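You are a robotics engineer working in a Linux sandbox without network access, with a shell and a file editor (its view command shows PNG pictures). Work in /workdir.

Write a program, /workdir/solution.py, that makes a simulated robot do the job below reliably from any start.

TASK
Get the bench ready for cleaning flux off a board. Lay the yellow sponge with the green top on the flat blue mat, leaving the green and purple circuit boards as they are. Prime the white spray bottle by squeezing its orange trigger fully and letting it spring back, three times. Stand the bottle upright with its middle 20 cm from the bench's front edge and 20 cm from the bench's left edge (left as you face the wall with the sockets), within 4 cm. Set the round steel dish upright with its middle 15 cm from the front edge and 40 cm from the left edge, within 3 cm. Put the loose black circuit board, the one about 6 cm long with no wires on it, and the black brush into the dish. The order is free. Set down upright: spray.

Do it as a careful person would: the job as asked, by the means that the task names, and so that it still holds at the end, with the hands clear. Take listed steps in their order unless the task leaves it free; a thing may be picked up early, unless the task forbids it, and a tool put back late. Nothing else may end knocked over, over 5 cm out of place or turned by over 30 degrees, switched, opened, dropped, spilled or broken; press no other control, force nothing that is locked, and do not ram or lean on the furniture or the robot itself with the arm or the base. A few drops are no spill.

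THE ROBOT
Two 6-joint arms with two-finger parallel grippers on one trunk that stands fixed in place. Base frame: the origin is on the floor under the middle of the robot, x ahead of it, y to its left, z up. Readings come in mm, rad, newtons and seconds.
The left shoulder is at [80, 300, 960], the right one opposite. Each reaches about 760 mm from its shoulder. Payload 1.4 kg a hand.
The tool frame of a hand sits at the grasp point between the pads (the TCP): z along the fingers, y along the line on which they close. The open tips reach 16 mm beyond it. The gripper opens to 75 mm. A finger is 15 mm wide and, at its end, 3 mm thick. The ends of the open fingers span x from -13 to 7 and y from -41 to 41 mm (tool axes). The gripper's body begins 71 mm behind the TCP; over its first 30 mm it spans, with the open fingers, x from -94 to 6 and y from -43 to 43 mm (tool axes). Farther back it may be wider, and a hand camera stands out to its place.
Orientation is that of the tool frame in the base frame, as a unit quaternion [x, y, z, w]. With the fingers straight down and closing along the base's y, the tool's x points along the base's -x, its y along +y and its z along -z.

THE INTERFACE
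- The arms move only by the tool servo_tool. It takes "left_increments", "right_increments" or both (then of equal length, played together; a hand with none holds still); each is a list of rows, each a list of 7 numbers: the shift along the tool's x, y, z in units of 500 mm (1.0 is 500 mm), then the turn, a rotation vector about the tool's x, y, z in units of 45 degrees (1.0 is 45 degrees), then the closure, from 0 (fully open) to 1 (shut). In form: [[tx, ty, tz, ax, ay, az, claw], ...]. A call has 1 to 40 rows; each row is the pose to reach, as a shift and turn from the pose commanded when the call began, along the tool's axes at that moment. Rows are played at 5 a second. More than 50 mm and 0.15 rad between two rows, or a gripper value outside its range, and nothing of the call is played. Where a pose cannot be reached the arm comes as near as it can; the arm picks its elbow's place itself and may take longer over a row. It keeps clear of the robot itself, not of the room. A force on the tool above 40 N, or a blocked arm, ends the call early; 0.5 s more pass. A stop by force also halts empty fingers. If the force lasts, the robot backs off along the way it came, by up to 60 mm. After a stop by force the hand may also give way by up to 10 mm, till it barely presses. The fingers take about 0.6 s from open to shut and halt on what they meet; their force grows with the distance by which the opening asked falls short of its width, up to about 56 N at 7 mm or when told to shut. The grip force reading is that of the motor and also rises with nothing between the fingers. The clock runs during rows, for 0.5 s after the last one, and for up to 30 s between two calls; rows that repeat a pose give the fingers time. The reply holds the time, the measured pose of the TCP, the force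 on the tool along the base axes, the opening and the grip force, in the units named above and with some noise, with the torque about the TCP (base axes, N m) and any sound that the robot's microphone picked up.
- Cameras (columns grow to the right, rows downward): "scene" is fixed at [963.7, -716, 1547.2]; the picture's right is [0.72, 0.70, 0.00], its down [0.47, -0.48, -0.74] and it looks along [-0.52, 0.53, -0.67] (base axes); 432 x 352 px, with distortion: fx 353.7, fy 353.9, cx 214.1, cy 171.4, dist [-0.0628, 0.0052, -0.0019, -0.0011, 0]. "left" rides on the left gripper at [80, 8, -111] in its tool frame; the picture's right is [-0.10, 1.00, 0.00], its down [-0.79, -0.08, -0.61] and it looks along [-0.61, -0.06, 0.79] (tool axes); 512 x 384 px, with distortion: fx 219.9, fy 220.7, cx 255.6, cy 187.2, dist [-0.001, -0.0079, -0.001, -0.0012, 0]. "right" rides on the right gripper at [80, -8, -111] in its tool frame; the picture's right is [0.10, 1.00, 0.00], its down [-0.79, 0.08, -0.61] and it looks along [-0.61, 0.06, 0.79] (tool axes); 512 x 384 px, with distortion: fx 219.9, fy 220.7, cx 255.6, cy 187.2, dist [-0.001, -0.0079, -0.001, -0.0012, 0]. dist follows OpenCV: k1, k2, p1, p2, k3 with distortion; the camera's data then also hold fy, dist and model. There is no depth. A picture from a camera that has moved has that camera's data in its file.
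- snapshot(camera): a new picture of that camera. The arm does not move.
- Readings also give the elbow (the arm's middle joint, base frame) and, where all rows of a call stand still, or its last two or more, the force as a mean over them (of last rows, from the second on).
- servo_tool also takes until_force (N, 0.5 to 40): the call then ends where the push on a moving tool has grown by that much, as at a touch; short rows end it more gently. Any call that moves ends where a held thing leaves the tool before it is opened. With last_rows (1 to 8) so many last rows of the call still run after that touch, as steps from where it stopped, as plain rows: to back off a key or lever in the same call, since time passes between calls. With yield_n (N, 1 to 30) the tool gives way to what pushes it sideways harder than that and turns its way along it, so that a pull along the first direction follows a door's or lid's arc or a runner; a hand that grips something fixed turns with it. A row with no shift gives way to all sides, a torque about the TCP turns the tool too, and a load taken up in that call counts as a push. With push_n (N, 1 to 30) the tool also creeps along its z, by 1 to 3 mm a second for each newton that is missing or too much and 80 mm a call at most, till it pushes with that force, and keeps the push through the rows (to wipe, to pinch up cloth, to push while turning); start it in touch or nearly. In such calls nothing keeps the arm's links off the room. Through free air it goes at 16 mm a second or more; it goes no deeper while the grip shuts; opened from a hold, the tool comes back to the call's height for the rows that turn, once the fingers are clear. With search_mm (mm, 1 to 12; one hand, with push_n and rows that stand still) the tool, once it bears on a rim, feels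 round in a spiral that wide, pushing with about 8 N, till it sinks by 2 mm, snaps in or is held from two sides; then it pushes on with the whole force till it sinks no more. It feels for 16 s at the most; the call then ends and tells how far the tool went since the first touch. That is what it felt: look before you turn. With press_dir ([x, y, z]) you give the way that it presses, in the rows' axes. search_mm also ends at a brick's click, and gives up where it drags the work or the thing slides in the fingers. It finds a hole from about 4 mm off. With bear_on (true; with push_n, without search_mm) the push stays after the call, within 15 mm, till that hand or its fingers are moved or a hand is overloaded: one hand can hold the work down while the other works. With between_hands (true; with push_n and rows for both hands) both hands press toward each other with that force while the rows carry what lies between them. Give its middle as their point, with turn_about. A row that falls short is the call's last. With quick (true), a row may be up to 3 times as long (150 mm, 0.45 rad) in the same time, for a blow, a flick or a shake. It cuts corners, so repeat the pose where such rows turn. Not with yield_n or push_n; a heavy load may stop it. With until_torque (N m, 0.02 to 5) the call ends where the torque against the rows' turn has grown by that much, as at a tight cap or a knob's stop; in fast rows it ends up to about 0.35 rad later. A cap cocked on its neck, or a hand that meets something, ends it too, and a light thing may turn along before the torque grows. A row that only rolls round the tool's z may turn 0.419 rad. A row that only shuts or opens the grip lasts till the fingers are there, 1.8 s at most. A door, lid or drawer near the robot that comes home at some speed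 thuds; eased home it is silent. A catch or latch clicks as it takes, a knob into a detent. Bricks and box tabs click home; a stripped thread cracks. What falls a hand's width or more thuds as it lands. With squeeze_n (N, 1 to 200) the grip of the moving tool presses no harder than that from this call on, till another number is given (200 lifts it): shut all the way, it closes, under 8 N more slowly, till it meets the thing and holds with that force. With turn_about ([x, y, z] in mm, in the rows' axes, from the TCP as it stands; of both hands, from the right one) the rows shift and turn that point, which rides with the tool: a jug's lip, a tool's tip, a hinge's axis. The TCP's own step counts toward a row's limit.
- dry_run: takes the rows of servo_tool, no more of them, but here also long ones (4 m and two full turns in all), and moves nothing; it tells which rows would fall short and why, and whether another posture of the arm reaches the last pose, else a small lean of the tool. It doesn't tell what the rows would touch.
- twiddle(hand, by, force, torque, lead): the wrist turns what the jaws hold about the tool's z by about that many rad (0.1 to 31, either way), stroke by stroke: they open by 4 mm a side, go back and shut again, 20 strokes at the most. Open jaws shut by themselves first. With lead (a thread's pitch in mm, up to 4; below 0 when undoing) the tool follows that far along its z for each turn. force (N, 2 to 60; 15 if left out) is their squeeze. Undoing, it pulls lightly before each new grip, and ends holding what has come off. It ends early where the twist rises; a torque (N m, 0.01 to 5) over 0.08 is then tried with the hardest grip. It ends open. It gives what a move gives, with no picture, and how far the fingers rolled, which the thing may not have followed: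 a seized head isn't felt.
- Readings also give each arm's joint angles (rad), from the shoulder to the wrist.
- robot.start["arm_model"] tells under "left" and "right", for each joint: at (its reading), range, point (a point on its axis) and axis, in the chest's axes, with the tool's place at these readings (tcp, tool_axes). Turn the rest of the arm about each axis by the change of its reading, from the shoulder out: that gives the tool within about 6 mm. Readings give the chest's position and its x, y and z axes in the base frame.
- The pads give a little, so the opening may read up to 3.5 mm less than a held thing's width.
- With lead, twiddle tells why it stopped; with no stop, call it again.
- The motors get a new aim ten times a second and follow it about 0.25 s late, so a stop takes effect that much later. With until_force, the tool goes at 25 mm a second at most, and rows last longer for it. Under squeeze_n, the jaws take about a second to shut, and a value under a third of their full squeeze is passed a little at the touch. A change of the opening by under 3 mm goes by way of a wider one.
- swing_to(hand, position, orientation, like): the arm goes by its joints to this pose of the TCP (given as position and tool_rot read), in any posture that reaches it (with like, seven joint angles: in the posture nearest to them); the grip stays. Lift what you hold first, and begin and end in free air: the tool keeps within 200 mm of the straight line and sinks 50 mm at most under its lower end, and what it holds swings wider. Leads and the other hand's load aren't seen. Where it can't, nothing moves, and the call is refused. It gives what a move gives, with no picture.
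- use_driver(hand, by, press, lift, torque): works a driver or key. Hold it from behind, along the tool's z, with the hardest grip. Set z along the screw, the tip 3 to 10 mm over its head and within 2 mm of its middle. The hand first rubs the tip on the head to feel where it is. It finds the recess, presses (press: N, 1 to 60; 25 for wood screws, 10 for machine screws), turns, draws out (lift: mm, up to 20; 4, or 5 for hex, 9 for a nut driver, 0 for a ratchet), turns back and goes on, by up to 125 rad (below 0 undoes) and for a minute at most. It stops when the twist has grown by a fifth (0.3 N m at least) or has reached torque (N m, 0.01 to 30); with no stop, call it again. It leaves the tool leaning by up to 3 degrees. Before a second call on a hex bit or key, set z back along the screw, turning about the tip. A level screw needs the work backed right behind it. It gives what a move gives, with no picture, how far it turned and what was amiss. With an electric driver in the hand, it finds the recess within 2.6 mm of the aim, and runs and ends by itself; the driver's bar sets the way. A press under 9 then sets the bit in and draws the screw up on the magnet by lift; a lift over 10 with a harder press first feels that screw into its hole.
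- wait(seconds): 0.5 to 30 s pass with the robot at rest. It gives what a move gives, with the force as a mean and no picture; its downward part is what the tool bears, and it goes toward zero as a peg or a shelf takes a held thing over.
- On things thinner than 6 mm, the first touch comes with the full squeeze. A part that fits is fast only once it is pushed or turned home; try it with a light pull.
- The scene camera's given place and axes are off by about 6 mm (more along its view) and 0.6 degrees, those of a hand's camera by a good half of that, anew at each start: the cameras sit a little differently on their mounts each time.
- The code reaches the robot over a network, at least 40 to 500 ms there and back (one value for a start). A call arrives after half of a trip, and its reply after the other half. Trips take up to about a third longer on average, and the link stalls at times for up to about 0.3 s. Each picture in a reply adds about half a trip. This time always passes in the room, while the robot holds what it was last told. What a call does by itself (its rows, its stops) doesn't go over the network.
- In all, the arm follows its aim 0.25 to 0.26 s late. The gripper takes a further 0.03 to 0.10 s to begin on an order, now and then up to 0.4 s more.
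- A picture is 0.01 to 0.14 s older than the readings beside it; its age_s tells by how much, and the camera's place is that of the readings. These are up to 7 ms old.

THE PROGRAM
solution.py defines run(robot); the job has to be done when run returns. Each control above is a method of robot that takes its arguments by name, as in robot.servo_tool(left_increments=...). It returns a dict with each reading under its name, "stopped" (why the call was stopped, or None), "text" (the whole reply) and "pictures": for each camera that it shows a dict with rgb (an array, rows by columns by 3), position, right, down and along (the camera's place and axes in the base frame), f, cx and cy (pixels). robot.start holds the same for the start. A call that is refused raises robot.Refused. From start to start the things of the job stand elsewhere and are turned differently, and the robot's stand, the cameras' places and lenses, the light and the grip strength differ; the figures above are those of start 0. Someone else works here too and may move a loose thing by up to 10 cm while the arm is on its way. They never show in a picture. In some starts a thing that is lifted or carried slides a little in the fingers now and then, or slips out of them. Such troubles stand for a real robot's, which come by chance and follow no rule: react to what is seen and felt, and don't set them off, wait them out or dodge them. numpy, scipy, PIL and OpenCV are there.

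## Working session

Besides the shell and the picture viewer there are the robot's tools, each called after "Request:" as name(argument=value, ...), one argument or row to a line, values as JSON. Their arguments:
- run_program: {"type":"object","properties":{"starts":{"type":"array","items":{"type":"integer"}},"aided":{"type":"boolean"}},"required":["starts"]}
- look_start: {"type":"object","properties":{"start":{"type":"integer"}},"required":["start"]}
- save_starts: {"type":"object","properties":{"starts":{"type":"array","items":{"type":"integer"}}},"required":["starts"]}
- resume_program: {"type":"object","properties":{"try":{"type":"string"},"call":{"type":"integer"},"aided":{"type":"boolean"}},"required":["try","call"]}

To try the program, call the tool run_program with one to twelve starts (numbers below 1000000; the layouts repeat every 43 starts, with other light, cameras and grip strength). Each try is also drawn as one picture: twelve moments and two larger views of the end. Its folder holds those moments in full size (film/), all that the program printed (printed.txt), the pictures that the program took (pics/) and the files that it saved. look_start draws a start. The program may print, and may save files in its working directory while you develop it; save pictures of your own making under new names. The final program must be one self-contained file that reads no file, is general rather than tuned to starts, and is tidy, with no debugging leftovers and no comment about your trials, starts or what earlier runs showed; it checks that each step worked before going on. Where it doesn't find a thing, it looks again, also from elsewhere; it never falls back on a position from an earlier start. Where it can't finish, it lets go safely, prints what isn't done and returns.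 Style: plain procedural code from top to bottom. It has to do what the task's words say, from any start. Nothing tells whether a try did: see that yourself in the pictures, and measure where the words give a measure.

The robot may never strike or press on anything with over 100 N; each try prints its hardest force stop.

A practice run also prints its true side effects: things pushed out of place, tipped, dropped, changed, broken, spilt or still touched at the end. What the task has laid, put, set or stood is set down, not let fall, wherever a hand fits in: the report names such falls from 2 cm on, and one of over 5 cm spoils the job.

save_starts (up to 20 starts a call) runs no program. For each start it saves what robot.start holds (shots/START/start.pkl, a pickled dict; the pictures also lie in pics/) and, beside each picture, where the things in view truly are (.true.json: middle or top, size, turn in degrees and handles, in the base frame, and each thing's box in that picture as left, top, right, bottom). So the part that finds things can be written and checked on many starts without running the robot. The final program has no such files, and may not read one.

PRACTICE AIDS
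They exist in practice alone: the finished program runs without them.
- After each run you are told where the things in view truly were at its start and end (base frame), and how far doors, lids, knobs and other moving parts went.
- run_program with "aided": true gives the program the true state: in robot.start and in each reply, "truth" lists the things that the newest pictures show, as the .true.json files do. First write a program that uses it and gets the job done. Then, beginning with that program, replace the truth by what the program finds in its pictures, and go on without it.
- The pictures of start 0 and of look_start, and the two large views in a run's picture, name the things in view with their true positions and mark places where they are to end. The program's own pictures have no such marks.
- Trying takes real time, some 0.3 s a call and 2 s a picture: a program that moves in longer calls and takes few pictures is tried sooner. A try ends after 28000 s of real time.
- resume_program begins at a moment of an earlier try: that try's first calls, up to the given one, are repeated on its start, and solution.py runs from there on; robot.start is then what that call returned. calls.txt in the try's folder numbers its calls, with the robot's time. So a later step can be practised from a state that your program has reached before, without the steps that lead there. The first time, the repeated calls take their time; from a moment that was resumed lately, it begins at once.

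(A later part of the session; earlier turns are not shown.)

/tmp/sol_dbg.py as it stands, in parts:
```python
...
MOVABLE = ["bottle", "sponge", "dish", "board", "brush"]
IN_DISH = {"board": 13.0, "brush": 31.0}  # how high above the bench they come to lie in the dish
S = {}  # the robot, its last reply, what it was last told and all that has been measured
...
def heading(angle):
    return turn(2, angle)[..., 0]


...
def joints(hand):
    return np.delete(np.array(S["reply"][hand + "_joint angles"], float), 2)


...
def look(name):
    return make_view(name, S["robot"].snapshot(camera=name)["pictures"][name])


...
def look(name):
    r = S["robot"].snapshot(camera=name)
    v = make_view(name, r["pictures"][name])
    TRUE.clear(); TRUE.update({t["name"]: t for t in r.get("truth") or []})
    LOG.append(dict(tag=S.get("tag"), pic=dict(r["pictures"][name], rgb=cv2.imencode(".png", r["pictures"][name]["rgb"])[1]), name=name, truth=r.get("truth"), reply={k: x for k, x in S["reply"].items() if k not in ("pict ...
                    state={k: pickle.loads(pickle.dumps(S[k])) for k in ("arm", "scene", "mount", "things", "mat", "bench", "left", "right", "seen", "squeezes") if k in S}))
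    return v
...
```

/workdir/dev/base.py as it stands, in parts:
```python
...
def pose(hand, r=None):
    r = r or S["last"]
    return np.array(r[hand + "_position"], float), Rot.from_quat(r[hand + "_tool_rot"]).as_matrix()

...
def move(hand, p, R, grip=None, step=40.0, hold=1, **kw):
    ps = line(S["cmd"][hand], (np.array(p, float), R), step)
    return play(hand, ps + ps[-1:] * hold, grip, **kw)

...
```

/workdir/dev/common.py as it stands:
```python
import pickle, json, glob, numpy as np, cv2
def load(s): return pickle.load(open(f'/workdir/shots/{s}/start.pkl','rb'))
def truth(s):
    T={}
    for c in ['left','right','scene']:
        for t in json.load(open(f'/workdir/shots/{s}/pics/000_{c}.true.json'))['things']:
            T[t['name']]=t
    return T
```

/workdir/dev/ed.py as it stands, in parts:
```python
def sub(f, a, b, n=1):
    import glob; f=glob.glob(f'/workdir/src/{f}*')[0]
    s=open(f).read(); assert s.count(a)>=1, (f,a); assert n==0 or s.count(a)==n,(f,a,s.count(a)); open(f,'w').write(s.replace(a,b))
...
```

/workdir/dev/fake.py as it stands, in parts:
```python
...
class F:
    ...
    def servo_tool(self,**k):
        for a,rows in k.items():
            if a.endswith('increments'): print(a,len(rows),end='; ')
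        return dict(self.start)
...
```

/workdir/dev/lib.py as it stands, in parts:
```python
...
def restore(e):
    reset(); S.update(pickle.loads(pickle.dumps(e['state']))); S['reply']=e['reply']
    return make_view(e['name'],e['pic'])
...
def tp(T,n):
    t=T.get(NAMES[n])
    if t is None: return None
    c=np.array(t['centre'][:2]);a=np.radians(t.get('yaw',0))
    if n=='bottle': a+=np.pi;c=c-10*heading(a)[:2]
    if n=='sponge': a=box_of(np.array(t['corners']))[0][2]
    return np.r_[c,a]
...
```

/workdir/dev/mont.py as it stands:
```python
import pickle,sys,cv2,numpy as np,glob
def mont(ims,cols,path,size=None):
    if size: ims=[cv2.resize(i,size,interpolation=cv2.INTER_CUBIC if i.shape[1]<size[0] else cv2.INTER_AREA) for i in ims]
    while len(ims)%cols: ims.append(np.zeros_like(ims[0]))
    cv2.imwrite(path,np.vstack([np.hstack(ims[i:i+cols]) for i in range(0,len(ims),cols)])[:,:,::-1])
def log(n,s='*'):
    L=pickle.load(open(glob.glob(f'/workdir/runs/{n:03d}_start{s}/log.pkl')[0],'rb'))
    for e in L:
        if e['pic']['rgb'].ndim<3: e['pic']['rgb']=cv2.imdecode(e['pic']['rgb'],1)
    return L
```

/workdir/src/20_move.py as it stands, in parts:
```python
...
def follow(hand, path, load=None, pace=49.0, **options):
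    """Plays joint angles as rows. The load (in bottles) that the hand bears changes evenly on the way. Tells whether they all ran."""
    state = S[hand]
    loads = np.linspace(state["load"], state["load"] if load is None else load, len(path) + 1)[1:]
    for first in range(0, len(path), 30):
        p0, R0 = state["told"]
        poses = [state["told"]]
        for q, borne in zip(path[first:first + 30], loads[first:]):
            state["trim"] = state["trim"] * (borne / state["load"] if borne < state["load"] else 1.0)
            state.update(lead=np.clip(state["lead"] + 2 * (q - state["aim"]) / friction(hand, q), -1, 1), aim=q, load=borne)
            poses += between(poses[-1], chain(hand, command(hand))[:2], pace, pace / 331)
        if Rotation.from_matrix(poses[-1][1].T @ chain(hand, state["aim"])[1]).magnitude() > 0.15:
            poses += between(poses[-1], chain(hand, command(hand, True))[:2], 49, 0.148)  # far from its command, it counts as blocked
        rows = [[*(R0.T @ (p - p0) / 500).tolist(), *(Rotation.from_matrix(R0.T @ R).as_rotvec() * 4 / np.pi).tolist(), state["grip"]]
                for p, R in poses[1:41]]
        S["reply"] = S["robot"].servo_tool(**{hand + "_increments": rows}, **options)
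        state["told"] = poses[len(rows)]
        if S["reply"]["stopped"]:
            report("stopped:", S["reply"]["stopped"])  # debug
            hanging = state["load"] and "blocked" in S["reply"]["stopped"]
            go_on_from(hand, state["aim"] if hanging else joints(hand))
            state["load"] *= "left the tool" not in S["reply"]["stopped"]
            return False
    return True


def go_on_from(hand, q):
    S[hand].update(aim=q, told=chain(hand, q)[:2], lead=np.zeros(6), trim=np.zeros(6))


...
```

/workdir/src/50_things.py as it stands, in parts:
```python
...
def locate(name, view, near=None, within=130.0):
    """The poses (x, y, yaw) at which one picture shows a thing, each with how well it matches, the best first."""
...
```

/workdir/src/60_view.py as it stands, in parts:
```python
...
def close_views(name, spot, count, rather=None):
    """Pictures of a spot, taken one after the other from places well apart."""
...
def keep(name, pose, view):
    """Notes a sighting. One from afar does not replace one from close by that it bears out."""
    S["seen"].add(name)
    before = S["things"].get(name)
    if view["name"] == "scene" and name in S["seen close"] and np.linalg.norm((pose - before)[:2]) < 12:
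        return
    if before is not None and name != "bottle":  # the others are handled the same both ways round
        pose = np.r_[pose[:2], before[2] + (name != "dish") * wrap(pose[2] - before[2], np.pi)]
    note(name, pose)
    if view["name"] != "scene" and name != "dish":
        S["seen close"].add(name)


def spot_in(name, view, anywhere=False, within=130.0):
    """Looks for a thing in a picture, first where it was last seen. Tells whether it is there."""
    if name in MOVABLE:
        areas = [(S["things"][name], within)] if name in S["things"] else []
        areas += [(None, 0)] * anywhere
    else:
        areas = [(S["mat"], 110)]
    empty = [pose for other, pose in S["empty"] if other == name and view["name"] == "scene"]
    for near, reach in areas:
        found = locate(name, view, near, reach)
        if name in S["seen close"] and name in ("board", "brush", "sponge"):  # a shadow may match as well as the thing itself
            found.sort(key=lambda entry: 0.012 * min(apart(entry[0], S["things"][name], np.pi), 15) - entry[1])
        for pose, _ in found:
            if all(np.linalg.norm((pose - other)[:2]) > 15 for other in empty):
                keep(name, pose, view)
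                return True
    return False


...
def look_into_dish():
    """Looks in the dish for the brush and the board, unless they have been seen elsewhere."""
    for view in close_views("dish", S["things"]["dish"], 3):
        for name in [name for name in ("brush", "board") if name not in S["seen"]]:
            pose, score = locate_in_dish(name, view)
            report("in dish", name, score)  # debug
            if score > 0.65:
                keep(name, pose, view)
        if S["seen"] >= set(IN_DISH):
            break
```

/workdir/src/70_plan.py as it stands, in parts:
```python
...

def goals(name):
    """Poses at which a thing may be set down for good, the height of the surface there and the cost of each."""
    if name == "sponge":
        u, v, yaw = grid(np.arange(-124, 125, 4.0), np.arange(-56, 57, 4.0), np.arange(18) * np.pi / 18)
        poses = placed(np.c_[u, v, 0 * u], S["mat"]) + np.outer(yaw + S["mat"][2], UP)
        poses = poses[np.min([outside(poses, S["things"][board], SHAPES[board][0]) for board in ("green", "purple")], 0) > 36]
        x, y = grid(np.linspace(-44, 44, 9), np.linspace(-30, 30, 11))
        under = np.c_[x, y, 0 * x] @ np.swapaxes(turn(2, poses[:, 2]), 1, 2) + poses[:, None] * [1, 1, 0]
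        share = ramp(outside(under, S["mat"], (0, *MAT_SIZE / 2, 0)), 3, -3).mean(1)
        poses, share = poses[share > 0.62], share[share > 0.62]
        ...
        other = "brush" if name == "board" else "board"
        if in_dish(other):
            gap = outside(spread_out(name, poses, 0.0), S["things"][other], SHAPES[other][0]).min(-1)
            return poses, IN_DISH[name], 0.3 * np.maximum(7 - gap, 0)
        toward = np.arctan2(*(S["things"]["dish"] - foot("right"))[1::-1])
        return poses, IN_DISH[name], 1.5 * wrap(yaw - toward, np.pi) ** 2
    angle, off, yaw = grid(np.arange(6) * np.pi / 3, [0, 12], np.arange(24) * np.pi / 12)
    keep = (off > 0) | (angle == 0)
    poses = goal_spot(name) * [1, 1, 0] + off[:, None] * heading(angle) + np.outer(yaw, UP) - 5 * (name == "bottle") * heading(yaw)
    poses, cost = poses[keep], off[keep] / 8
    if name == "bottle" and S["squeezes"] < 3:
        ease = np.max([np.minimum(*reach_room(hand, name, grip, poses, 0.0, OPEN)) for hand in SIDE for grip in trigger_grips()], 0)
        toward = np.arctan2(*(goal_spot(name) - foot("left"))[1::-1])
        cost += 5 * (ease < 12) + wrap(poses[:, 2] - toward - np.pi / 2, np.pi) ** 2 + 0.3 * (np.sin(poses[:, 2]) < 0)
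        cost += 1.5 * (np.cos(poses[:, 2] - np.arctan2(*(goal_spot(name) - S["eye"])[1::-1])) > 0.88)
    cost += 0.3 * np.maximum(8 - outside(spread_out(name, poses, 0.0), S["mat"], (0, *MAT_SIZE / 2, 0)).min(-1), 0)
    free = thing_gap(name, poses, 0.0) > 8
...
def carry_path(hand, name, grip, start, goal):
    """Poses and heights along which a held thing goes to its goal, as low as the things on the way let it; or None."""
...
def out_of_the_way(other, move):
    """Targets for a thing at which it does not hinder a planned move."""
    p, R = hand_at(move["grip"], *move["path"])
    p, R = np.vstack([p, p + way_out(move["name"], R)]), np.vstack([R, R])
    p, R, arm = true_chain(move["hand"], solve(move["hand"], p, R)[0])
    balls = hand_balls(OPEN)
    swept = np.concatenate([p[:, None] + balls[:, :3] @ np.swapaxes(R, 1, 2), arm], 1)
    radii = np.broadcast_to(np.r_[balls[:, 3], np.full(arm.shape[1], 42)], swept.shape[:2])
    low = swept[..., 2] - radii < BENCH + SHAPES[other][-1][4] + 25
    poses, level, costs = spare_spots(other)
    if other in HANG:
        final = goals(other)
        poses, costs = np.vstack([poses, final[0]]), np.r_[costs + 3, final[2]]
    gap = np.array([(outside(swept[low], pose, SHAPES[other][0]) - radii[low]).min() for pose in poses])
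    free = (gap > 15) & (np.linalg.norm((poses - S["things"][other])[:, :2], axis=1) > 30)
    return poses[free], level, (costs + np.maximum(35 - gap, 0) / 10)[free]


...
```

```bash
cd /workdir; cat src/80_do* src/90_main*; cat dev/ed.py dev/mk.sh dev/final.sh dev/aid.py dev/tr.sh
```

```text
# ---------------------------------------------------------------- handling

SQUEEZE = {"sponge": 3.5, "board": 30, "brush": 35, "dish": 200, "bottle": 200}
RELEASE = {"sponge": 11, "board": 12, "brush": 12, "dish": 20, "bottle": 50}  # how much wider than the thing the fingers open
WEIGHT = {"bottle": 1.0, "dish": 0.65}


def lag(hand):
    """How far the hand is from where it is aimed."""
    return hand_pose(hand)[0] - aimed(hand)[0]


def grip_pose(name, grip):
    return hand_at(grip, as_held(grip, S["things"][name]), surface(name))


def look_again(name, hand, views):
    """Measures a thing from the hand that stands before it. Tells whether it is still where it was."""
    before = S["things"][name]
    views.append(look(hand))
    if name == "bottle":
        across = np.cross(aimed(hand)[1][:, 2], UP)
        pose, score = fit_bottle(views, before, across / np.linalg.norm(across))
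        report("fit", pose - before, score)  # debug
        if score > 0.5:
            keep(name, pose, views[-1])
            return apart(pose, before) < 25
    if not spot_in(name, views[-1]):
        report("not seen", name)  # debug
        S["doubt"].add(name)
        return False
    report("hover", name, S["things"][name] - before)  # debug
    return name != "bottle" and apart(S["things"][name], before) < 20


def reach_for(name, hand, grip):
    """Puts the open fingers round a thing, looking at it on the way. If that fails, takes them away again and tells so."""
    views = []
    for view in close_views(name, S["things"][name], 2, hand) if name == "bottle" else []:
        if spot_in(name, view):
            views.append(view)
            break
    p, R = grip_pose(name, grip)
    q, room = solve(hand, p + way_out(name, R), R)
    if room < 0 or clearance(hand, q) < 0 or not (park(other_hand(hand)) and travel(hand, q)):
        return False
    for share, step in ((0.6, 12), (0, 7)):
        S["tag"] = f"hover {share} {name}"  # debug
        if not look_again(name, hand, views):
            break
        room, gap = reach_room(hand, name, grip, as_held(grip, S["things"][name]), surface(name), grip["opening"])
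        if room < -1 or gap < -3:
            report("no room", room, gap)  # debug
            break
        p, R = grip_pose(name, grip)
        if share == 0:
            set_grip(hand, grip["opening"], 1)
        if not straight(hand, p + share * way_out(name, R), R, step) or np.linalg.norm(lag(hand)) > 20:
            report("blocked", lag(hand))  # debug
            break
        settle(hand, 1.5, 3 if share else 2)
        if np.linalg.norm(lag(hand)) > 7:
            report("blocked", lag(hand))  # debug
            break
        if share == 0:
            return True
    back_out(name, hand, aimed(hand)[0] - p)
    return False


def centre_on_bottle(hand, grip):
    """Goes with the bottle's neck between the open fingers, until it leans on neither of them."""
    for _ in range(4):
        pose, score = refit_bottle(look(hand), S["things"]["bottle"])
        if score < 0.55:
            return
        note("bottle", pose)
        (p, R), (now_p, now_R) = hand_at(grip, pose), hand_pose(hand)
        report("centre", (p - now_p) @ R, Rotation.from_matrix(R.T @ now_R).magnitude(), score)  # debug
        askew = Rotation.from_matrix(R.T @ now_R).magnitude() > 0.25 and solve(hand, p, R)[1] > 0
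        if abs((p - now_p) @ R[:, 1]) < 2.5 and np.linalg.norm(p - now_p) < 5 and not askew:
            return
        straight(hand, p, R if askew else aimed(hand)[1], 4)
        settle(hand, 1.5, 2)


def let_go(name, hand, grip):
    """Hands a thing's weight over to what it stands on, opens the fingers and takes them away."""
    if S[hand]["load"]:
        follow(hand, [S[hand]["aim"]] * 6, load=0.0)
    open_to(hand, min(grip["width"] + RELEASE[name], grip["opening"]))
    report("opened", lag(hand), S["reply"][hand + "_force"])  # debug
    if name == "bottle" and grip["opening"] < 60:
        centre_on_bottle(hand, grip)
    back_out(name, hand)


def back_out(name, hand, already=0.0):
    """Takes the open fingers away from a thing and opens them fully."""
    p, R = aimed(hand)
    straight(hand, p + way_out(name, R) - already, R, 12)
    set_grip(hand, OPEN, 1)
    swing(hand, S[hand]["aim"])


def holds(hand, grip):
    """Whether the fingers stand as far apart as the thing makes them; a sponge gives a good deal."""
    least = 36 if grip["width"] > 60 else max(grip["width"] - 6, 1)
    return least < S["reply"][hand + "_grip_width"] < grip["width"] + 6


def held_pose(hand, grip):
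    """Where the thing in the hand is."""
    p, R = hand_pose(hand)
    turned = R @ grip["R"].T
    yaw = np.arctan2(turned[1, 0], turned[0, 0])
    return np.r_[(p - turn(2, yaw) @ grip["p"])[:2], yaw]


def carry(hand, grip, poses, heights):
    """Lifts the held thing and takes it along a path, a stretch at a time. Tells whether it arrived."""
    q = solve(hand, *hand_at(grip, poses, heights))[0]
    stops = not straight(hand, *hand_at(grip, poses[0], heights[0]), 8)
    report("  lifted", lag(hand), S["reply"][hand + "_force"])  # debug
    for first in range(1, len(q), 8):
        if holds(hand, grip):
            settle(hand, 5, 3)
        if stops > 2 or not holds(hand, grip) or np.linalg.norm(lag(hand)) > 20:
            return False
        stretch = list(q[first:first + 8])
        stops += not follow(hand, stretch + stretch[-1:])
        carried()  # debug
    if holds(hand, grip):
        settle(hand, 3, 2)
    return holds(hand, grip) and np.linalg.norm((held_pose(hand, grip) - poses[-1])[:2]) < 25


def over_dish(hand, goal):
    """The goal, put right by a last look at the dish; or None if the dish is not there."""
    before = S["things"]["dish"]
    if not (spot_in("dish", look(hand), within=21) or spot_in("dish", look("scene"))):
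        return None
    moved = (S["things"]["dish"] - before) * [1, 1, 0]
    report("dish", moved)  # debug
    return goal + moved if np.linalg.norm(moved) < 25 else None


def lower(name, hand, grip, pose, level):
    """Lowers the held thing until the surface bears it. Tells whether its way down was free."""
    p, R = hand_at(grip, pose, level)
    straight(hand, np.r_[p[:2], aimed(hand)[0][2]], R, 8)
    straight(hand, p + (9 + HANG.get(name, 0)) * UP, R, 8)
    report("above", lag(hand), S["reply"][hand + "_force"])  # debug
    if name in IN_DISH and lag(hand)[2] > 14:
        return False
    settle(hand, 2, 3)
    report("settled", lag(hand), S["reply"][hand + "_force"])  # debug
    straight(hand, p - (0 if name in HANG else 3) * UP, R, 4)
    report("down", lag(hand), S["reply"][hand + "_force"])  # debug
    return True


def shift(move):
    """Picks a thing up and sets it down as planned; where it can't go there, puts it back. Tells whether it got there."""
    name, hand, grip, goal = move["name"], move["hand"], move["grip"], move["goal"]
    report("move", name, hand, S["things"][name], goal, move["cost"], np.arccos(-grip["R"][2, 2]), grip["width"], move["path"][1].max())  # debug
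    if not reach_for(name, hand, grip):
        return False
    start, level = as_held(grip, S["things"][name]), surface(name)
    path = carry_path(hand, name, grip, start, goal)
    if path is not None:
        set_grip(hand, 0, 2, squeeze_n=SQUEEZE[name])
    report("grip", path is not None, S["reply"][hand + "_grip_width"], S["reply"][hand + "_gripper_force"], lag(hand))  # debug
    if path is None or not holds(hand, grip):
        open_to(hand, grip["opening"])
        back_out(name, hand)
        return False
    if name in WEIGHT:
        S[hand]["load at"] = load_point(grip)
        follow(hand, [S[hand]["aim"]] * 6, load=WEIGHT[name])
        report("  borne", lag(hand), S["reply"][hand + "_force"])  # debug
    arrived = carry(hand, grip, *path)
    report("carried", arrived, S["reply"][hand + "_grip_width"], lag(hand))  # debug
    S["tag"] = "held " + name  # debug
    if arrived and name in IN_DISH and move["level"] > 0:
        goal = over_dish(hand, goal)
    else:  # debug
        look(hand)  # debug
    arrived = arrived and goal is not None and lower(name, hand, grip, goal, move["level"])
    if not arrived and holds(hand, grip):
        here = np.linalg.norm((path[0] - held_pose(hand, grip)) * [1, 1, 0], axis=1).argmin()
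        back = carry(hand, grip, path[0][here::-1], path[1][here::-1])
        if holds(hand, grip):
            lower(name, hand, grip, start if back else held_pose(hand, grip), level)
    note(name, held_pose(hand, grip))
    let_go(name, hand, grip)
    S["tag"] = "left " + name  # debug
    if name == "sponge":
        spot_in(name, look(hand), within=30)
    else:  # debug
        look(hand)  # debug
    return arrived


def prime(hand, grip):
    """Squeezes the trigger to its stop and lets it come back, until three strokes are counted. Tells whether they are."""
    report("prime", hand, np.arccos(-grip["R"][2, 2]))  # debug
    if not reach_for("bottle", hand, grip):
        return False
    S["tag"] = "priming"  # debug
    look(hand)  # debug
    while S["squeezes"] < 3:
        squeezed = set_grip(hand, 0, 5, squeeze_n=32)
        report("trigger", squeezed, S["reply"][hand + "_gripper_force"], trig(), lag(hand))  # debug
        set_grip(hand, min(squeezed + 7, OPEN), 1)
        pushes_back = S["reply"][hand + "_gripper_force"] > 1.5
        report("  half", S["reply"][hand + "_grip_width"], S["reply"][hand + "_gripper_force"], trig())  # debug
        set_grip(hand, OPEN, 5)
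        centre_on_bottle(hand, grip)
        report("  open", trig())  # debug
        if not (43 < squeezed < 55 and pushes_back):
            break
        S["squeezes"] += 1
    back_out("bottle", hand)
    S["seen close"].discard("bottle")
    return S["squeezes"] >= 3


# ---------------------------------------------------------------- the job

ROUNDS = 20
JOBS = {"sponge": "laying the sponge on the mat", "bottle": "standing the bottle at its place", "priming": "priming the bottle",
        "dish": "setting the dish at its place", "board": "putting the board into the dish", "brush": "putting the brush into the dish"}


def glance():
    """Parks the arms and notes what the scene camera shows outside the dish. Gives the picture."""
    for hand in SIDE:
        park(hand)
    S["tag"] = "review"  # debug
    view, settled = look("scene"), contents()
    S["seen"], mat = set(), find_mat(view)
    if mat is not None and np.linalg.norm((mat - S["mat"])[:2]) > 10:
        report("mat", mat - S["mat"])  # debug
        for name in {"green", "purple"} & set(S["things"]):
            note(name, S["things"][name] + (mat - S["mat"]) * [1, 1, 0])
        S["mat"] = mat
    if "sponge" in S["things"] and on_mat(S["things"]["sponge"], -30):  # its green top could pass for a board's
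        settled += [name for name in ("green", "purple") if name in S["things"]]
    for name in HIDDEN_BY:
        if name not in settled:
            spot_in(name, view, True)
    check()  # debug
    S["tag"] = "search"  # debug
    if "bottle" not in S["seen"]:
        search("bottle")
    return view


def review():
    """Finds all things anew, with the hands' cameras where the scene camera does not show them."""
    seen_close = set(S["seen close"])
    view = glance()
    for name in sorted((S["doubt"] | (seen_close - S["seen close"])) & S["seen"] & set(MOVABLE)):
        report("confirm", name)  # debug
        confirm(name)
    S["doubt"] = set()
    if ("dish" in S["seen"] or search("dish")) and not S["seen"] >= set(IN_DISH):
        S["tag"] = "inside"  # debug
        look_into_dish()
    S["tag"] = "search"  # debug
    for name in HIDDEN_BY:
        if name not in S["seen"] and name not in HANG and (name in MOVABLE or name not in S["things"]):
            report("search", name)  # debug
            if not (in_dish(name) and spot_in(name, view, True)):
                search(name)


def finished(job):
    if job == "priming":
        return S["squeezes"] >= 3
    if job not in S["seen"]:
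        return False
    pose = S["things"][job]
    if job in IN_DISH:
        return in_dish(job)
    if job == "sponge":
        boards = [name for name in ("green", "purple") if name in S["things"]]
        return on_mat(pose, 4) and all(outside(spread_out(job, pose, 0.0), S["things"][name], SHAPES[name][0]).min() > -5 for name in boards)
    middle = pose[:2] + 5 * (job == "bottle") * heading(pose[2])[:2]
    return np.linalg.norm(middle - goal_spot(job)[:2]) < (27 if job == "bottle" else 23 if contents() else 18)


def attempt(job, loose, last_resort):
    """Makes one move toward a job, for which the loose things may be shifted. Tells whether there was one to make."""
    name = "bottle" if job == "priming" else job
    needed = {name, *{"sponge": ["green", "purple"], "board": ["dish"], "brush": ["dish"]}.get(job, [])}
    if name not in S["seen"] or not needed <= set(S["things"]):
        return False
    if job == "priming":
        cost, hand, grip = min([(taking_cost(name, hand, grip), hand, grip) for hand in SIDE for grip in trigger_grips()], key=lambda c: c[0])
        if cost < 4:
            if not prime(hand, grip):
                S["misses"].append((name, hand, grip["R"]))
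            return True
        if not last_resort:
            return False
    move = next_move(name, loose)
    if not move:
        return False
    S["urgent"] = job if move["name"] != name else None
    if not shift(move):
        S["misses"].append((move["name"], move["hand"], move["grip"]["R"]))
    return True


def get_bearings():
    """Finds the mat and the bench, and measures the errors of arms and cameras. Tells whether that worked."""
    spot_in("bottle", make_view("scene", S["robot"].start["pictures"]["scene"]), True)
    for hand in ("right", "left"):
        park(hand)
    for seed in range(4):
        view = look("scene")
        mat = find_mat(view)
        front = None if mat is None else find_front(view, mat)
        if front is None:
            continue
        S["mat"], S["bench"] = mat, front
        glance()
        S["tag"] = "cal"  # debug
        if survey(seed):
            S["seen close"], S["calibrated"] = set(), True
            return True
    return False


def run(robot):
    begin(robot)
    if not get_bearings():
        print("Nothing is done: the mat and the bench's edges could not be made out.")
        return
    for tries_left in range(ROUNDS, -1, -1):
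        review()
        jobs = sorted([job for job in JOBS if not finished(job)], key=lambda job: job != S["urgent"])
        unfinished = [name for name in MOVABLE if name in jobs]
        if not (tries_left and (any(attempt(job, unfinished, False) for job in jobs) or any(attempt(job, MOVABLE, True) for job in jobs))):
            break
    for hand in SIDE:
        park(hand)
    print("Not done: " + "; ".join(JOBS[job] for job in jobs) + "." if jobs else "All done.")
    final()  # debug
def sub(f, a, b, n=1):
    import glob; f=glob.glob(f'/workdir/src/{f}*')[0]
    s=open(f).read(); assert s.count(a)>=1, (f,a); assert n==0 or s.count(a)==n,(f,a,s.count(a)); open(f,'w').write(s.replace(a,b))
def between(f, a, b, new):
    import glob; f=glob.glob(f'/workdir/src/{f}*')[0]
    s=open(f).read(); i=s.index(a); j=s.index(b,i+1) if b else len(s); open(f,'w').write(s[:i]+new+s[j:])
cd /workdir; cat src/[0-9]*.py dev/aid.py "$@" > solution.py; python3 -m py_compile solution.py
cd /workdir; cat src/[0-9]*.py | grep -v '# debug$' | python3 -c "import sys;print(sys.stdin.read().rstrip())" > solution.py; python3 -m py_compile solution.py; wc solution.py


import pickle
np.set_printoptions(precision=1, suppress=True, linewidth=200)
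LOG = []
TRUE = {}
NAMES = {"bottle": "flux remover spray", "dish": "parts dish", "board": "spare controller board", "brush": "flux brush", "sponge": "sponge"}
def look(name):
    r = S["robot"].snapshot(camera=name)
    v = make_view(name, r["pictures"][name])
    TRUE.clear(); TRUE.update({t["name"]: t for t in r.get("truth") or []})
    LOG.append(dict(tag=S.get("tag"), pic=dict(r["pictures"][name], rgb=cv2.imencode(".png", r["pictures"][name]["rgb"])[1]), name=name, truth=r.get("truth"), reply={k: x for k, x in S["reply"].items() if k not in ("pictures", "text")},
                    state={k: pickle.loads(pickle.dumps(S[k])) for k in ("arm", "scene", "mount", "things", "mat", "bench", "left", "right", "seen", "squeezes") if k in S}))
    return v
def trig():
    return [t["now"] for t in S["reply"].get("truth") or [] if "trigger" in t["name"]]
def report(*a):
    line = " ".join(f"{x:.2f}" if isinstance(x, float) else str(np.array(x)) if isinstance(x, list) else str(x) for x in a)
    open("trace.txt", "a").write(f"{S['reply']['t']:.0f} {line}\n")
def check():
    out = []
    for n, k in NAMES.items():
        if n not in S["seen"]: out.append(n + " unseen")
        if k in TRUE and n in S["things"]:
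            t = TRUE[k]; c = np.array(t["centre"][:2]); a = np.radians(t.get("yaw", 0))
            if n == "bottle": c = c + 10 * heading(a)[:2]
            out.append(f"{n} {(S['things'][n][:2] - c).round()} z{t['centre'][2]:.0f} t{t.get('tilt')}")
    report("check", " | ".join(out))
_run = run
def run(robot):
    try:
        _run(robot)
    finally:
        pickle.dump(LOG, open("log.pkl", "wb"))
        pickle.dump({k: S[k] for k in S if k not in ("robot", "reply", "debug views")}, open("state.pkl", "wb"))
_follow = follow
def follow(hand, path, **options):
    before = joints(hand); a0 = S[hand]["aim"]
    ok = _follow(hand, path, **options)
    st = S[hand]
    open("joints.txt", "a").write(f"{S['reply']['t']:.1f} {hand[0]} n{len(path)} " + " ".join(str((1000 * x).round().astype(int).tolist()).replace(" ", "") for x in (st["aim"], st["aim"] - a0, joints(hand) - before, joints(hand) - st["aim"], st["lead"], st["trim"])) + f" {lag(hand).round(1).tolist()}\n".replace(", ", ","))
    return ok
def carried():
    T = {t["name"]: t for t in S["reply"].get("truth") or []}
    hand = "left" if S["left"]["grip"] > 0.5 else "right"
    out = [f"{n} {np.array(T[k]['centre']).round()} y{T[k].get('yaw')} t{T[k].get('tilt')}" for n, k in NAMES.items() if k in T and np.linalg.norm((T[k]["centre"] - hand_pose(hand)[0])[:2]) < 80]
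    report("  seg", lag(hand), S["reply"][hand + "_grip_width"], hand_pose(hand)[0].round(), *out)
def final():
    S["tag"] = "final"; look("scene"); report("final", S["squeezes"])
for d in /workdir/runs/$(printf %03d $1)_start${2:-*}; do echo "== $d"; grep -Ev "${3:- (in|opened|above) }" $d/trace.txt | cut -c1-${4:-170}; cat $d/printed.txt | tail -n 8; done
```

```bash
cd /workdir; cat dev/lib.py dev/e6.py dev/v5.py dev/b1.py dev/c1.py; nproc
```

```text
import os; os.environ['OMP_NUM_THREADS']='1'; os.environ['OPENBLAS_NUM_THREADS']='1'
import glob,sys,time,pickle,json
sys.path.insert(0,'/workdir/dev')
from common import load,truth
from mont import mont,log
for f in sorted(glob.glob('/workdir/src/[0-9]*.py')): exec(compile(open(f).read(),f,'exec'))
np.set_printoptions(precision=2,suppress=True,linewidth=200)
def reset():
    S.clear(); S.update({'mount':{},'things':{},'arm':{h:ARM_MEAN.copy() for h in SIDE},'scene':np.zeros(6),'eye':np.array([963.7,-716,1547.]),'seen':set(),'squeezes':0,'misses':[],'detours':{},'seen close':set(),'empty':[],'urgent':None,'doubt':set(),'calibrated':True})
def tbench(s):
    B=truth(s).get('bench left corner',{'top':[500,70]})['top'];return np.array([B[0]-170,B[1]+230,0])
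def tpose(t): return np.array([*t['centre'][:2],np.radians(t['yaw'])])
def dots(im,uv,k=1,col=(255,0,0)):
    for p in np.reshape(uv,(-1,2)):
        cv2.circle(im,(int(round((p[0]+.5)*k-.5)),int(round((p[1]+.5)*k-.5))),1,col,-1)
def img(v,k=1): return cv2.resize(np.clip(v['rgb'],0,255).astype(np.uint8),None,fx=k,fy=k,interpolation=cv2.INTER_CUBIC)
def restore(e):
    reset(); S.update(pickle.loads(pickle.dumps(e['state']))); S['reply']=e['reply']
    return make_view(e['name'],e['pic'])
def state(n,s): return pickle.load(open(f'/workdir/runs/{n:03d}_start{s}/state.pkl','rb'))
def recal(n,s):
    L=log(n,s);st=state(n,s);reset();S['mount']=st['mount'];S['things']=st['things'];S['reply']=L[0]['reply']
    vs=[make_view(e['name'],e['pic']) for e in L if e['tag']=='cal']
    S['mat']=find_mat(vs[-1]);S['bench']=find_front(vs[-1],S['mat'])
    t=time.time();print(calibrate(vs[-1],vs[:-1]),time.time()-t,S['mat'],S['bench'])
    return L
def plane(v,o,a,b,ra,rb,k=4,gain=1.2):
    A,B=np.meshgrid(np.arange(*ra,1/k),np.arange(*rb,1/k)[::-1]);P=o+A[...,None]*a+B[...,None]*b
    im=np.clip(sample(v['rgb'],project(v,P))*gain,0,255).astype(np.uint8).copy()
    for x in range(ra[0],ra[1],10):
        for z in range(rb[0],rb[1],10): cv2.circle(im,(int((x-ra[0])*k),int((rb[1]-z)*k)),1,(0,0,255),-1)
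        if x%20==0: cv2.putText(im,str(x),(int((x-ra[0])*k)-8,im.shape[0]-4),0,0.4,(255,0,0))
    for z in range(rb[0],rb[1],20): cv2.putText(im,str(z),(0,int((rb[1]-z)*k)+4),0,0.4,(255,0,0))
    return im
NAMES={"bottle":"flux remover spray","dish":"parts dish","board":"spare controller board","brush":"flux brush","sponge":"sponge","green":"green power board","purple":"purple pasted board"}
def tp(T,n):
    t=T.get(NAMES[n])
    if t is None: return None
    c=np.array(t['centre'][:2]);a=np.radians(t.get('yaw',0))
    if n=='bottle': a+=np.pi;c=c-10*heading(a)[:2]
    if n=='sponge': a=box_of(np.array(t['corners']))[0][2]
    return np.r_[c,a]
def perr(n,p,t):
    d=p-t;d[2]=0 if n=='dish' else np.degrees(wrap(d[2],2*np.pi if n in('bottle','brush') else np.pi));return d
def draw(im,v,n,pose,k=1):
    if n=='dish': dots(im,project(v,np.r_[pose[:2],RIM_TOP]+RIM*heading(np.arange(40)*np.pi/20)),k);return
    for part,sh in MODELS[n][0]:
        h=cv2.convexHull(np.round(((project(v,placed(part,pose))+.5)*k-.5)*4).astype(np.int32));cv2.polylines(im,[h],True,(255,0,0) if sh else (0,0,255),1,cv2.LINE_AA,2)
def use(n,s):
    L=log(n,s);st=state(n,s);reset();S.update(st);return L
def mk(e):
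    S['reply']=e['reply'];return make_view(e['name'],e['pic'])
def true_world(s):
    reset();T=truth(s);S['bench']=tbench(s)*1.0;S['mat']=tpose(T['blue heat-proof board']);S['squeezes']=0;S['misses']=[];S['seen']=set(NAMES);S['detours']={}
    for n in NAMES:
        if tp(T,n) is not None: S['things'][n]=tp(T,n)
    m=S['mat']
    S['things']['green']=placed(np.array([-40.,0,0]),m)+[0,0,m[2]+0.1];S['things']['purple']=placed(np.array([65.,-10,0]),m)+[0,0,m[2]-0.14]
def share(p):
    x,y=grid(np.linspace(-46,46,24),np.linspace(-31,31,17));return (outside(placed(np.c_[x,y,0*x],p),S['mat'],(0,130,70,0))<0).mean()
def report(*a): print(*a)
from lib import *
import os
# scores and errors of close sightings
n=sys.argv[1]
for d in sorted(glob.glob('/workdir/runs/0*_start*/log.pkl')):
    r,s=d.split('/')[-2].split('_start');r,s=int(r),int(s)
    if r not in map(int,sys.argv[2:]): continue
    L=log(r,s);out=[]
    for i,e in enumerate(L[:-1]):
        nxt=str(L[i+1]['tag'])
        if e['name']!='scene' and ((n=='bottle' and e['tag']=='search' and ('bottle' in nxt or nxt=='review')) or (n!='bottle' and 'hover' in str(e['tag']) and n in e['tag'])):
            v=restore(e);T={t['name']:t for t in e['truth'] or []};t=tp(T,n)
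            if t is None: continue
            t0=time.time();f=locate(n,v,S['things'][n],130)
            out.append(f"{i}:"+(f"{f[0][1]:.2f}{perr(n,f[0][0],t).round().astype(int).tolist()}".replace(' ','') if f else 'none'))
    print(r,s,' '.join(out),flush=True)
from lib import *
# python3 v5.py thing run:start:index ...
n=sys.argv[1];ims=[]
for a in sys.argv[2:]:
    r,s,i=map(int,a.split(':'));e=log(r,s)[i];v=restore(e);T={t['name']:t for t in e['truth'] or []}
    f=locate(n,v,S['things'][n],130)
    print(a,'true',tp(T,n),'prior',S['things'][n],[(p.round(1).tolist(),round(float(s),2)) for p,s in f][:4])
    k=1 if v['name']!='scene' else 4;im=img(v,k)
    if f: draw(im,v,n,f[0][0],k)
    if k>1:
        x,y=np.clip((k*project(v,np.r_[S['things'][n][:2],BENCH+(170 if n=='bottle' else 0)])).astype(int),[256,192],[im.shape[1]-256,im.shape[0]-192]);im=im[y-192:y+192,x-256:x+256].copy()
    cv2.putText(im,a,(3,14),0,0.5,(255,0,255));ims.append(im)
while len(ims)%3: ims.append(0*ims[0])
cv2.imwrite('a.png',np.vstack([np.hstack(ims[i:i+3]) for i in range(0,len(ims),3)])[...,::-1])
from lib import *
for d in sorted(glob.glob('/workdir/runs/0*_start*/log.pkl')):
    r,s=d.split('/')[-2].split('_start');r,s=int(r),int(s)
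    if r not in map(int,sys.argv[1:]): continue
    L=log(r,s);TT=[{t['name']:t for t in e['truth'] or []} for e in L]
    I=[i for i,e in enumerate(L) if e['tag']=='held brush']
    if not I: continue
    def rel(T):
        b,d=T['flux brush'],T['parts dish'];a=np.radians(b['yaw'])
        return ((np.array(b['centre'])-d['centre'])[:2]@turn(2,a)[:2,:2]).round(),b['centre'][2],b.get('tilt')
    ok=lambda T:'flux brush' in T and 'parts dish' in T
    print(r,s,'held',*(rel(TT[I[-1]]) if ok(TT[I[-1]]) else ''),'end',*rel([T for T in TT if ok(T)][-1]))
print([T for T in TT if ok(T)][-1]['flux brush'],[T for T in TT if ok(T)][-1]['parts dish'])
from lib import *
true_world(7);S['things']={}
G=grips('bottle')
for x in range(380,720,50):
    for y in (120,200,280,360):
        out=[]
        for yaw in np.arange(12)*np.pi/6:
            S['things']['bottle']=np.array([x,y,yaw])
            c=min((taking_cost('bottle',h,g),h[0],g['width'],abs(g['skew'])) for h in SIDE for g in G)
            out.append(f"{c[0]:.1f}{c[1]}{'n' if c[2]>25 else 's' if c[3] else ' '}" if np.isfinite(c[0]) else ' --- ')
        print(x,y,' '.join(out))
2
```

```bash
cd /workdir/dev; cat > f1.py <<'E'
from lib import *
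# dish fits in all pictures: error of best candidate and of the others
for d in sorted(glob.glob('/workdir/runs/0*_start*/log.pkl')):
    r,s=d.split('/')[-2].split('_start');r,s=int(r),int(s)
    if r not in map(int,sys.argv[1:]): continue
    L=log(r,s);out=[]
    for i,e in enumerate(L):
        tag=str(e['tag'])
        if 'dish' in e['state']['things'] and i>18 and ((e['name']=='scene' and tag=='review') or tag=='inside' or tag in('hover 0.6 dish','hover 0 dish')):
            v=restore(e);T={t['name']:t for t in e['truth'] or []};t=tp(T,'dish')
            if t is None: continue
            f=locate('dish',v,S['things']['dish'],130)
            g=[]
            for p,sc in f:
                if all(np.linalg.norm((p-o)[:2])>4 for o,_ in g): g.append((p,sc))
            out.append(f"{i}{tag[0]}:"+("/".join(f"{sc:.2f}{(p-t)[:2].round().astype(int).tolist()}".replace(' ','') for p,sc in g[:2]) if f else 'none'))
    print(r,s,' '.join(out),flush=True)
E
time python3 f1.py 21 17
```

```text
17 0 21r:0.56[2,-1]/0.55[-4,4] 26r:0.56[2,-1]/0.51[18,-17] 32r:0.56[2,-1]/0.51[17,-18] 44r:0.56[2,-1]/0.52[18,-17] 45h:0.61[-1,-3] 46h:0.61[-5,-3] 49r:0.59[-3,3]/0.52[17,-27] 54r:0.56[-6,5]/0.53[-4,-3] 55i:0.65[-4,2] 60r:0.56[0,-4]/0.49[16,-25] 61i:0.64[-3,3]
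17 10 21r:0.57[-3,1]/0.52[18,-12] 26r:0.57[-3,2]/0.52[18,-12] 28r:0.57[-3,2]/0.52[18,-12] 30r:0.57[-3,2]/0.52[18,-12] 36r:0.57[-3,2]/0.52[19,-12] 51r:0.57[-3,2]/0.52[19,-12] 52h:0.63[3,-4] 53h:0.61[0,-5] 56r:0.65[-1,2]/0.49[13,-20] 61r:0.64[-1,3]/0.47[13,-20] 62i:0.63[1,1] 67r:0.64[-1,3]/0.52[13,-20] 68i:0.64[1,1]/0.41[12,-8]
17 11 21r:0.57[6,-2]/0.55[-3,-4] 26r:0.57[6,-2]/0.55[-3,-4] 32r:0.57[6,-2]/0.55[-3,-4] 49r:0.57[6,-2]/0.55[-3,-5] 51h:0.66[2,-5] 52h:0.61[2,-5] 55r:0.67[2,-4]/0.60[22,-3] 61r:0.66[2,-4]/0.60[23,-3] 63i:0.61[1,-5] 68r:0.64[2,-3]/0.52[24,-3] 70i:0.61[2,-5]
17 12 21r:0.69[-1,0]/0.56[15,-5] 26r:0.69[-1,0]/0.56[17,-5] 32r:0.69[-1,0]/0.56[16,-5] 45r:0.69[-1,0]/0.56[16,-5] 47h:0.61[-1,-4] 48h:0.60[-1,-4] 51r:0.70[-3,1]/0.56[21,-17] 57r:0.69[-3,0]/0.56[21,-17] 59i:0.67[-1,-2] 64r:0.62[-2,0]/0.58[22,-22] 66i:0.66[-1,-2]
17 13 21r:0.65[2,-6] 26r:0.65[3,-6] 32r:0.65[2,-7] 48r:0.65[2,-7] 49h:0.66[6,-6]/0.40[1,2] 50h:0.65[4,-6] 53r:0.60[4,-4]/0.51[29,5] 58r:0.61[3,-5]/0.50[28,4] 59i:0.63[8,-5] 62r:0.60[3,-5]/0.50[29,4] 63i:0.65[9,-5] 68r:0.56[3,-4]/0.46[30,5] 69i:0.62[8,-5]
17 2 21r:0.67[-8,3] 26r:0.66[-8,3] 32r:0.67[-8,3] 49r:0.67[-8,3] 50h:0.61[-3,-1] 51h:0.61[-2,-2] 54r:0.61[-7,4]/0.41[30,-33] 59r:0.58[-8,4]/0.44[30,-21] 60i:0.64[-5,0] 65r:0.57[-8,3]/0.42[27,-22] 66i:0.57[-5,0]
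17 24 21r:0.60[-10,5]/0.59[-6,1] 27r:0.65[-7,3]/0.65[-10,5] 32r:0.65[-7,2] 39r:0.60[-10,5]/0.53[11,-16] 50r:0.60[-10,5]/0.59[-7,2] 51h:0.65[-4,0] 52h:0.63[-5,2] 55r:0.63[-9,3]/0.55[12,-22] 60r:0.60[-9,3]/0.52[11,-20] 61i:0.67[-6,2] 66r:0.54[11,-21]/0.53[-6,-2] 67i:0.61[-7,2]/0.41[1,-4] 68h:0.62[-4,4] 69r:0.54[11,-21]/0.53[-6,-2] 70i:0.61[-8,1]/0.41[2,-5] 71h:0.64[-5,4] 72r:0.54[11,-21]/0.53[-6,-2] 73i:0.61[-7,1]/0.41[1,-5]
17 8 21r:0.74[5,6]/0.58[20,4] 26r:0.73[5,6]/0.58[20,6] 32r:0.73[4,6]/0.58[20,6] 46r:0.73[5,6]/0.58[19,6] 47h:0.63[5,2] 48h:0.59[6,2] 51r:0.77[2,8]/0.63[23,2] 56r:0.77[2,7]/0.63[23,2] 57i:0.63[5,7] 62r:0.73[2,8]/0.59[18,0] 63i:0.62[4,6]
21 1 21r:0.55[-4,0]/0.42[26,-31] 26r:0.55[-4,1]/0.54[1,-3] 32r:0.55[-4,0]/0.42[25,-31] 38r:0.55[-4,0]/0.42[25,-31] 52r:0.56[-4,0]/0.42[26,-32] 58r:0.56[-4,0]/0.42[26,-31] 59h:0.64[0,-5] 60h:0.62[-1,-6] 63r:0.56[1,-6]/0.55[-4,-3] 68r:0.57[-5,1]/0.48[26,-30] 69i:0.63[-1,-2] 74r:0.57[-5,2]/0.55[1,-6] 75i:0.64[-1,-2]
21 15 23r:0.63[8,0]/0.55[23,-2] 29r:0.63[8,0]/0.55[23,-2] 40r:0.63[8,0]/0.55[23,-2] 41h:0.65[6,0]/0.45[6,-10] 42h:0.62[6,0]/0.46[5,-9] 45r:0.73[4,2]/0.59[27,-9] 50r:0.71[4,2]/0.54[32,-12] 51i:0.62[7,-1] 54r:0.71[4,2]/0.54[32,-12] 55i:0.62[7,0] 57r:0.71[4,3]/0.53[32,-12] 59i:0.62[7,-1] 64r:0.67[5,3]/0.50[33,-10] 65i:0.61[7,-1]
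21 16 21r:0.69[-4,8] 26r:0.69[-4,8] 31r:0.69[-4,8] 37r:0.69[-4,8] 45r:0.69[-4,8] 46h:0.64[-2,1] 47h:0.63[-3,-1]/0.41[-1,-13] 50r:0.68[-6,5]/0.59[10,-21] 55r:0.67[-6,5]/0.59[10,-21] 56i:0.64[-1,1] 61r:0.67[-6,4]/0.57[4,-24] 62i:0.61[-1,2]
21 22 21r:0.65[-2,5] 26r:0.65[-2,4]/0.42[9,-13] 34r:0.65[-2,5]/0.42[9,-14] 44r:0.65[-2,4]/0.42[9,-14] 45h:0.65[1,5] 46r:0.68[-1,6] 47h:0.67[1,5] 48h:0.69[1,3]/0.42[-1,-5] 51r:0.53[-6,5] 56r:0.48[-6,5]/0.48[-4,0] 57i:0.60[-2,3] 62r:0.48[-4,-1]/0.47[-3,7] 63i:0.53[-1,7]
21 26 21r:0.59[-6,6]/0.56[2,-2] 22h:0.57[0,-1] 23h:0.58[-2,-2] 26r:0.51[-5,5]/0.50[0,0] 31r:0.51[-5,5]/0.50[0,0] 37r:0.51[-4,5]/0.50[15,-1] 43r:0.51[-5,6]/0.50[0,0] 54r:0.51[-5,5]/0.50[15,0] 55h:0.62[-1,-1] 56h:0.62[0,-1]/0.42[-8,-4] 59r:0.54[-1,-2]/0.52[17,-22] 64r:0.54[-5,5]/0.53[0,-2] 65i:0.62[-2,1] 70r:0.54[15,-18]/0.53[-5,6] 71i:0.60[-1,3] 72i:0.61[1,0]/0.40[1,6] 73h:0.64[0,-1] 74r:0.54[15,-18]/0.53[-4,5] 75i:0.58[-1,3]
21 3 21r:0.65[1,3] 26r:0.65[1,3] 28r:0.65[1,2] 34r:0.65[1,3] 46r:0.65[1,3] 47h:0.69[3,2] 48h:0.69[3,2] 51r:0.54[-2,5]/0.52[1,-2] 56r:0.55[-1,3]/0.44[17,-18] 57i:0.66[2,2] 62r:0.56[-2,3]/0.46[8,-35] 63i:0.64[1,3]
21 4 21r:0.57[8,-1] 26r:0.57[8,-1]/0.41[24,-17] 32r:0.57[8,0] 44r:0.56[8,0] 45h:0.61[12,-1] 46h:0.63[12,-1] 49r:0.58[8,-5]/0.45[25,-21] 54r:0.60[8,0]/0.45[23,-21] 55i:0.64[11,0] 58r:0.60[8,0]/0.45[23,-21] 60i:0.65[11,0] 65r:0.58[9,0] 66i:0.62[11,0]
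21 5 21r:0.64[0,2] 26r:0.65[0,2] 32r:0.64[0,2] 42r:0.64[0,2] 43h:0.61[-1,3] 44h:0.60[-2,2] 47r:0.63[-4,5]/0.52[24,-10] 52r:0.63[-4,5]/0.50[25,-10] 53i:0.62[0,3] 58r:0.57[-3,5]/0.51[25,-13] 59i:0.60[0,4]
21 6 21r:0.59[9,-5]/0.55[13,-14] 26r:0.52[7,-4]/0.52[12,-12] 32r:0.52[7,-4]/0.51[12,-11] 45r:0.52[12,-12]/0.52[7,-4] 51r:0.52[7,-4]/0.52[12,-12] 52h:0.65[9,-7]/0.45[4,-12] 53h:0.62[8,-7] 56r:0.67[8,-3]/0.57[12,-41] 61r:0.66[8,-2]/0.57[12,-40] 62i:0.65[8,-6]/0.47[3,-2] 67r:0.64[7,-10]/0.57[12,-40] 68i:0.61[8,-5]
21 67 24r:0.57[2,-4]/0.52[17,-16] 29r:0.57[2,-4]/0.52[17,-16] 35r:0.57[2,-4]/0.52[17,-16] 44r:0.57[2,-4]/0.54[-5,-1] 45h:0.63[-2,-3] 46h:0.62[-2,-3] 49r:0.60[-3,-9]/0.59[-5,1] 54r:0.57[-4,1]/0.57[-1,-3] 55i:0.63[-3,-2] 60r:0.60[0,-5]/0.51[21,-29] 61i:0.61[-2,-2]
21 68 21r:0.54[2,3]/0.53[8,-4] 28r:0.54[2,3]/0.53[9,-4] 33r:0.54[2,2]/0.53[8,-3] 39r:0.54[2,3]/0.54[9,-4] 47r:0.54[2,2]/0.53[8,-4] 48h:0.64[5,0] 49h:0.61[5,0] 52r:0.56[8,-6]/0.55[1,3] 57r:0.54[1,2]/0.54[2,-2] 58i:0.66[4,0] 63r:0.54[2,2]/0.54[2,-2] 64i:0.65[5,0] 69r:0.57[1,3]/0.56[6,-5] 70i:0.62[5,0]
21 9 21r:0.62[-2,5]/0.52[10,-9] 26r:0.62[-2,5]/0.52[11,-10] 32r:0.62[-2,5]/0.52[10,-9] 46r:0.62[-2,5]/0.52[11,-10] 52r:0.61[-2,5]/0.52[10,-9] 53h:0.60[0,1] 54h:0.58[0,0] 57r:0.54[-5,5]/0.53[5,-4] 62r:0.56[-5,5]/0.47[21,-28] 63i:0.63[0,4] 68r:0.54[3,0]/0.54[-1,6] 69i:0.58[0,5]
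real	1m53.117s
user	1m52.079s
sys	0m0.900s
```

```bash
cd /workdir/dev; cat > t.py <<'E'
from ed import *
# 1. priming walks the bottle
sub('70', '''def goals(name):
''', '''def middle_ahead(name):
    """How far ahead of its pose a thing's middle will be in the end; each squeeze draws the bottle a little toward its trigger."""
    return (17.0 - 4 * S["squeezes"]) * (name == "bottle")


def goals(name):
''')
sub('70', '''- 5 * (name == "bottle") * heading(yaw)''', '''- middle_ahead(name) * heading(yaw)''')
sub('90', '''pose[:2] + 5 * (job == "bottle") * heading(pose[2])[:2]''', '''pose[:2] + middle_ahead(job) * heading(pose[2])[:2]''')
sub('90', '''(27 if job == "bottle"''', '''(26 if job == "bottle"''')
# 2. the dish seen from close by
sub('60', '''    if view["name"] != "scene" and name != "dish":
''', '''    if view["name"] != "scene":
''')
sub('60', '''        if name in S["seen close"] and name in ("board", "brush", "sponge"):  # a shadow may match as well as the thing itself
''', '''        if name in S["seen close"] and name in MOVABLE and name != "bottle":  # a shadow may match as well as the thing itself
''')
sub('60', '''    for view in close_views("dish", S["things"]["dish"], 3):
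''', '''    for view in close_views("dish", S["things"]["dish"], 3):
        spot_in("dish", view, within=36)
''')
sub('80', '''    if name == "sponge":
        spot_in(name, look(hand), within=30)''', '''    if name in ("sponge", "dish"):
        spot_in(name, look(hand), within=30)''')
# 4. the brush's head
sub('60', '''    before = S["things"].get(name)
''', '''    before = S["things"].get(name)
    if name == "brush":
        S["brush head"] = pose[2]
''')
sub('80', '''    path = carry_path(hand, name, grip, start, goal)
    if path is not None:
''', '''    if name == "brush" and move["level"] == IN_DISH[name]:  # with its thin end against the wall, its head sinks to the dish's floor
        goal = goal - 5 * np.sign(np.cos(S["brush head"] - start[2])) * heading(goal[2])
    path = carry_path(hand, name, grip, start, goal)
    if path is not None:
''')
sub('70', '''- radii[low]).min() for pose in poses])''', '''- radii[low]).min(initial=99) for pose in poses])''')
sub('20', '''        S["reply"] = S["robot"].servo_tool(**{hand + "_increments": rows}, **options)
''', '''        try:
            S["reply"] = S["robot"].servo_tool(**{hand + "_increments": rows}, **options)
        except S["robot"].Refused:
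            go_on_from(hand, joints(hand))
            return False
''')
E
python3 t.py; grep -n "seen close" ../src/*
```

```text
../src/20_move.py:243:              "seen close": set(), "doubt": set(), "empty": [], "calibrated": False, "squeezes": 0, "misses": [], "detours": {}, "urgent": None})
../src/60_view.py:50:    S["seen close"].discard(name)
../src/60_view.py:59:    if view["name"] == "scene" and name in S["seen close"] and np.linalg.norm((pose - before)[:2]) < 12:
../src/60_view.py:65:        S["seen close"].add(name)
../src/60_view.py:78:        if name in S["seen close"] and name in MOVABLE and name != "bottle":  # a shadow may match as well as the thing itself
../src/80_do.py:227:    S["seen close"].discard("bottle")
../src/90_main.py:34:    seen_close = set(S["seen close"])
../src/90_main.py:36:    for name in sorted((S["doubt"] | (seen_close - S["seen close"])) & S["seen"] & set(MOVABLE)):
../src/90_main.py:104:            S["seen close"], S["calibrated"] = set(), True
```

```bash
cd /workdir; sh dev/mk.sh
```

```text
(no output)
```

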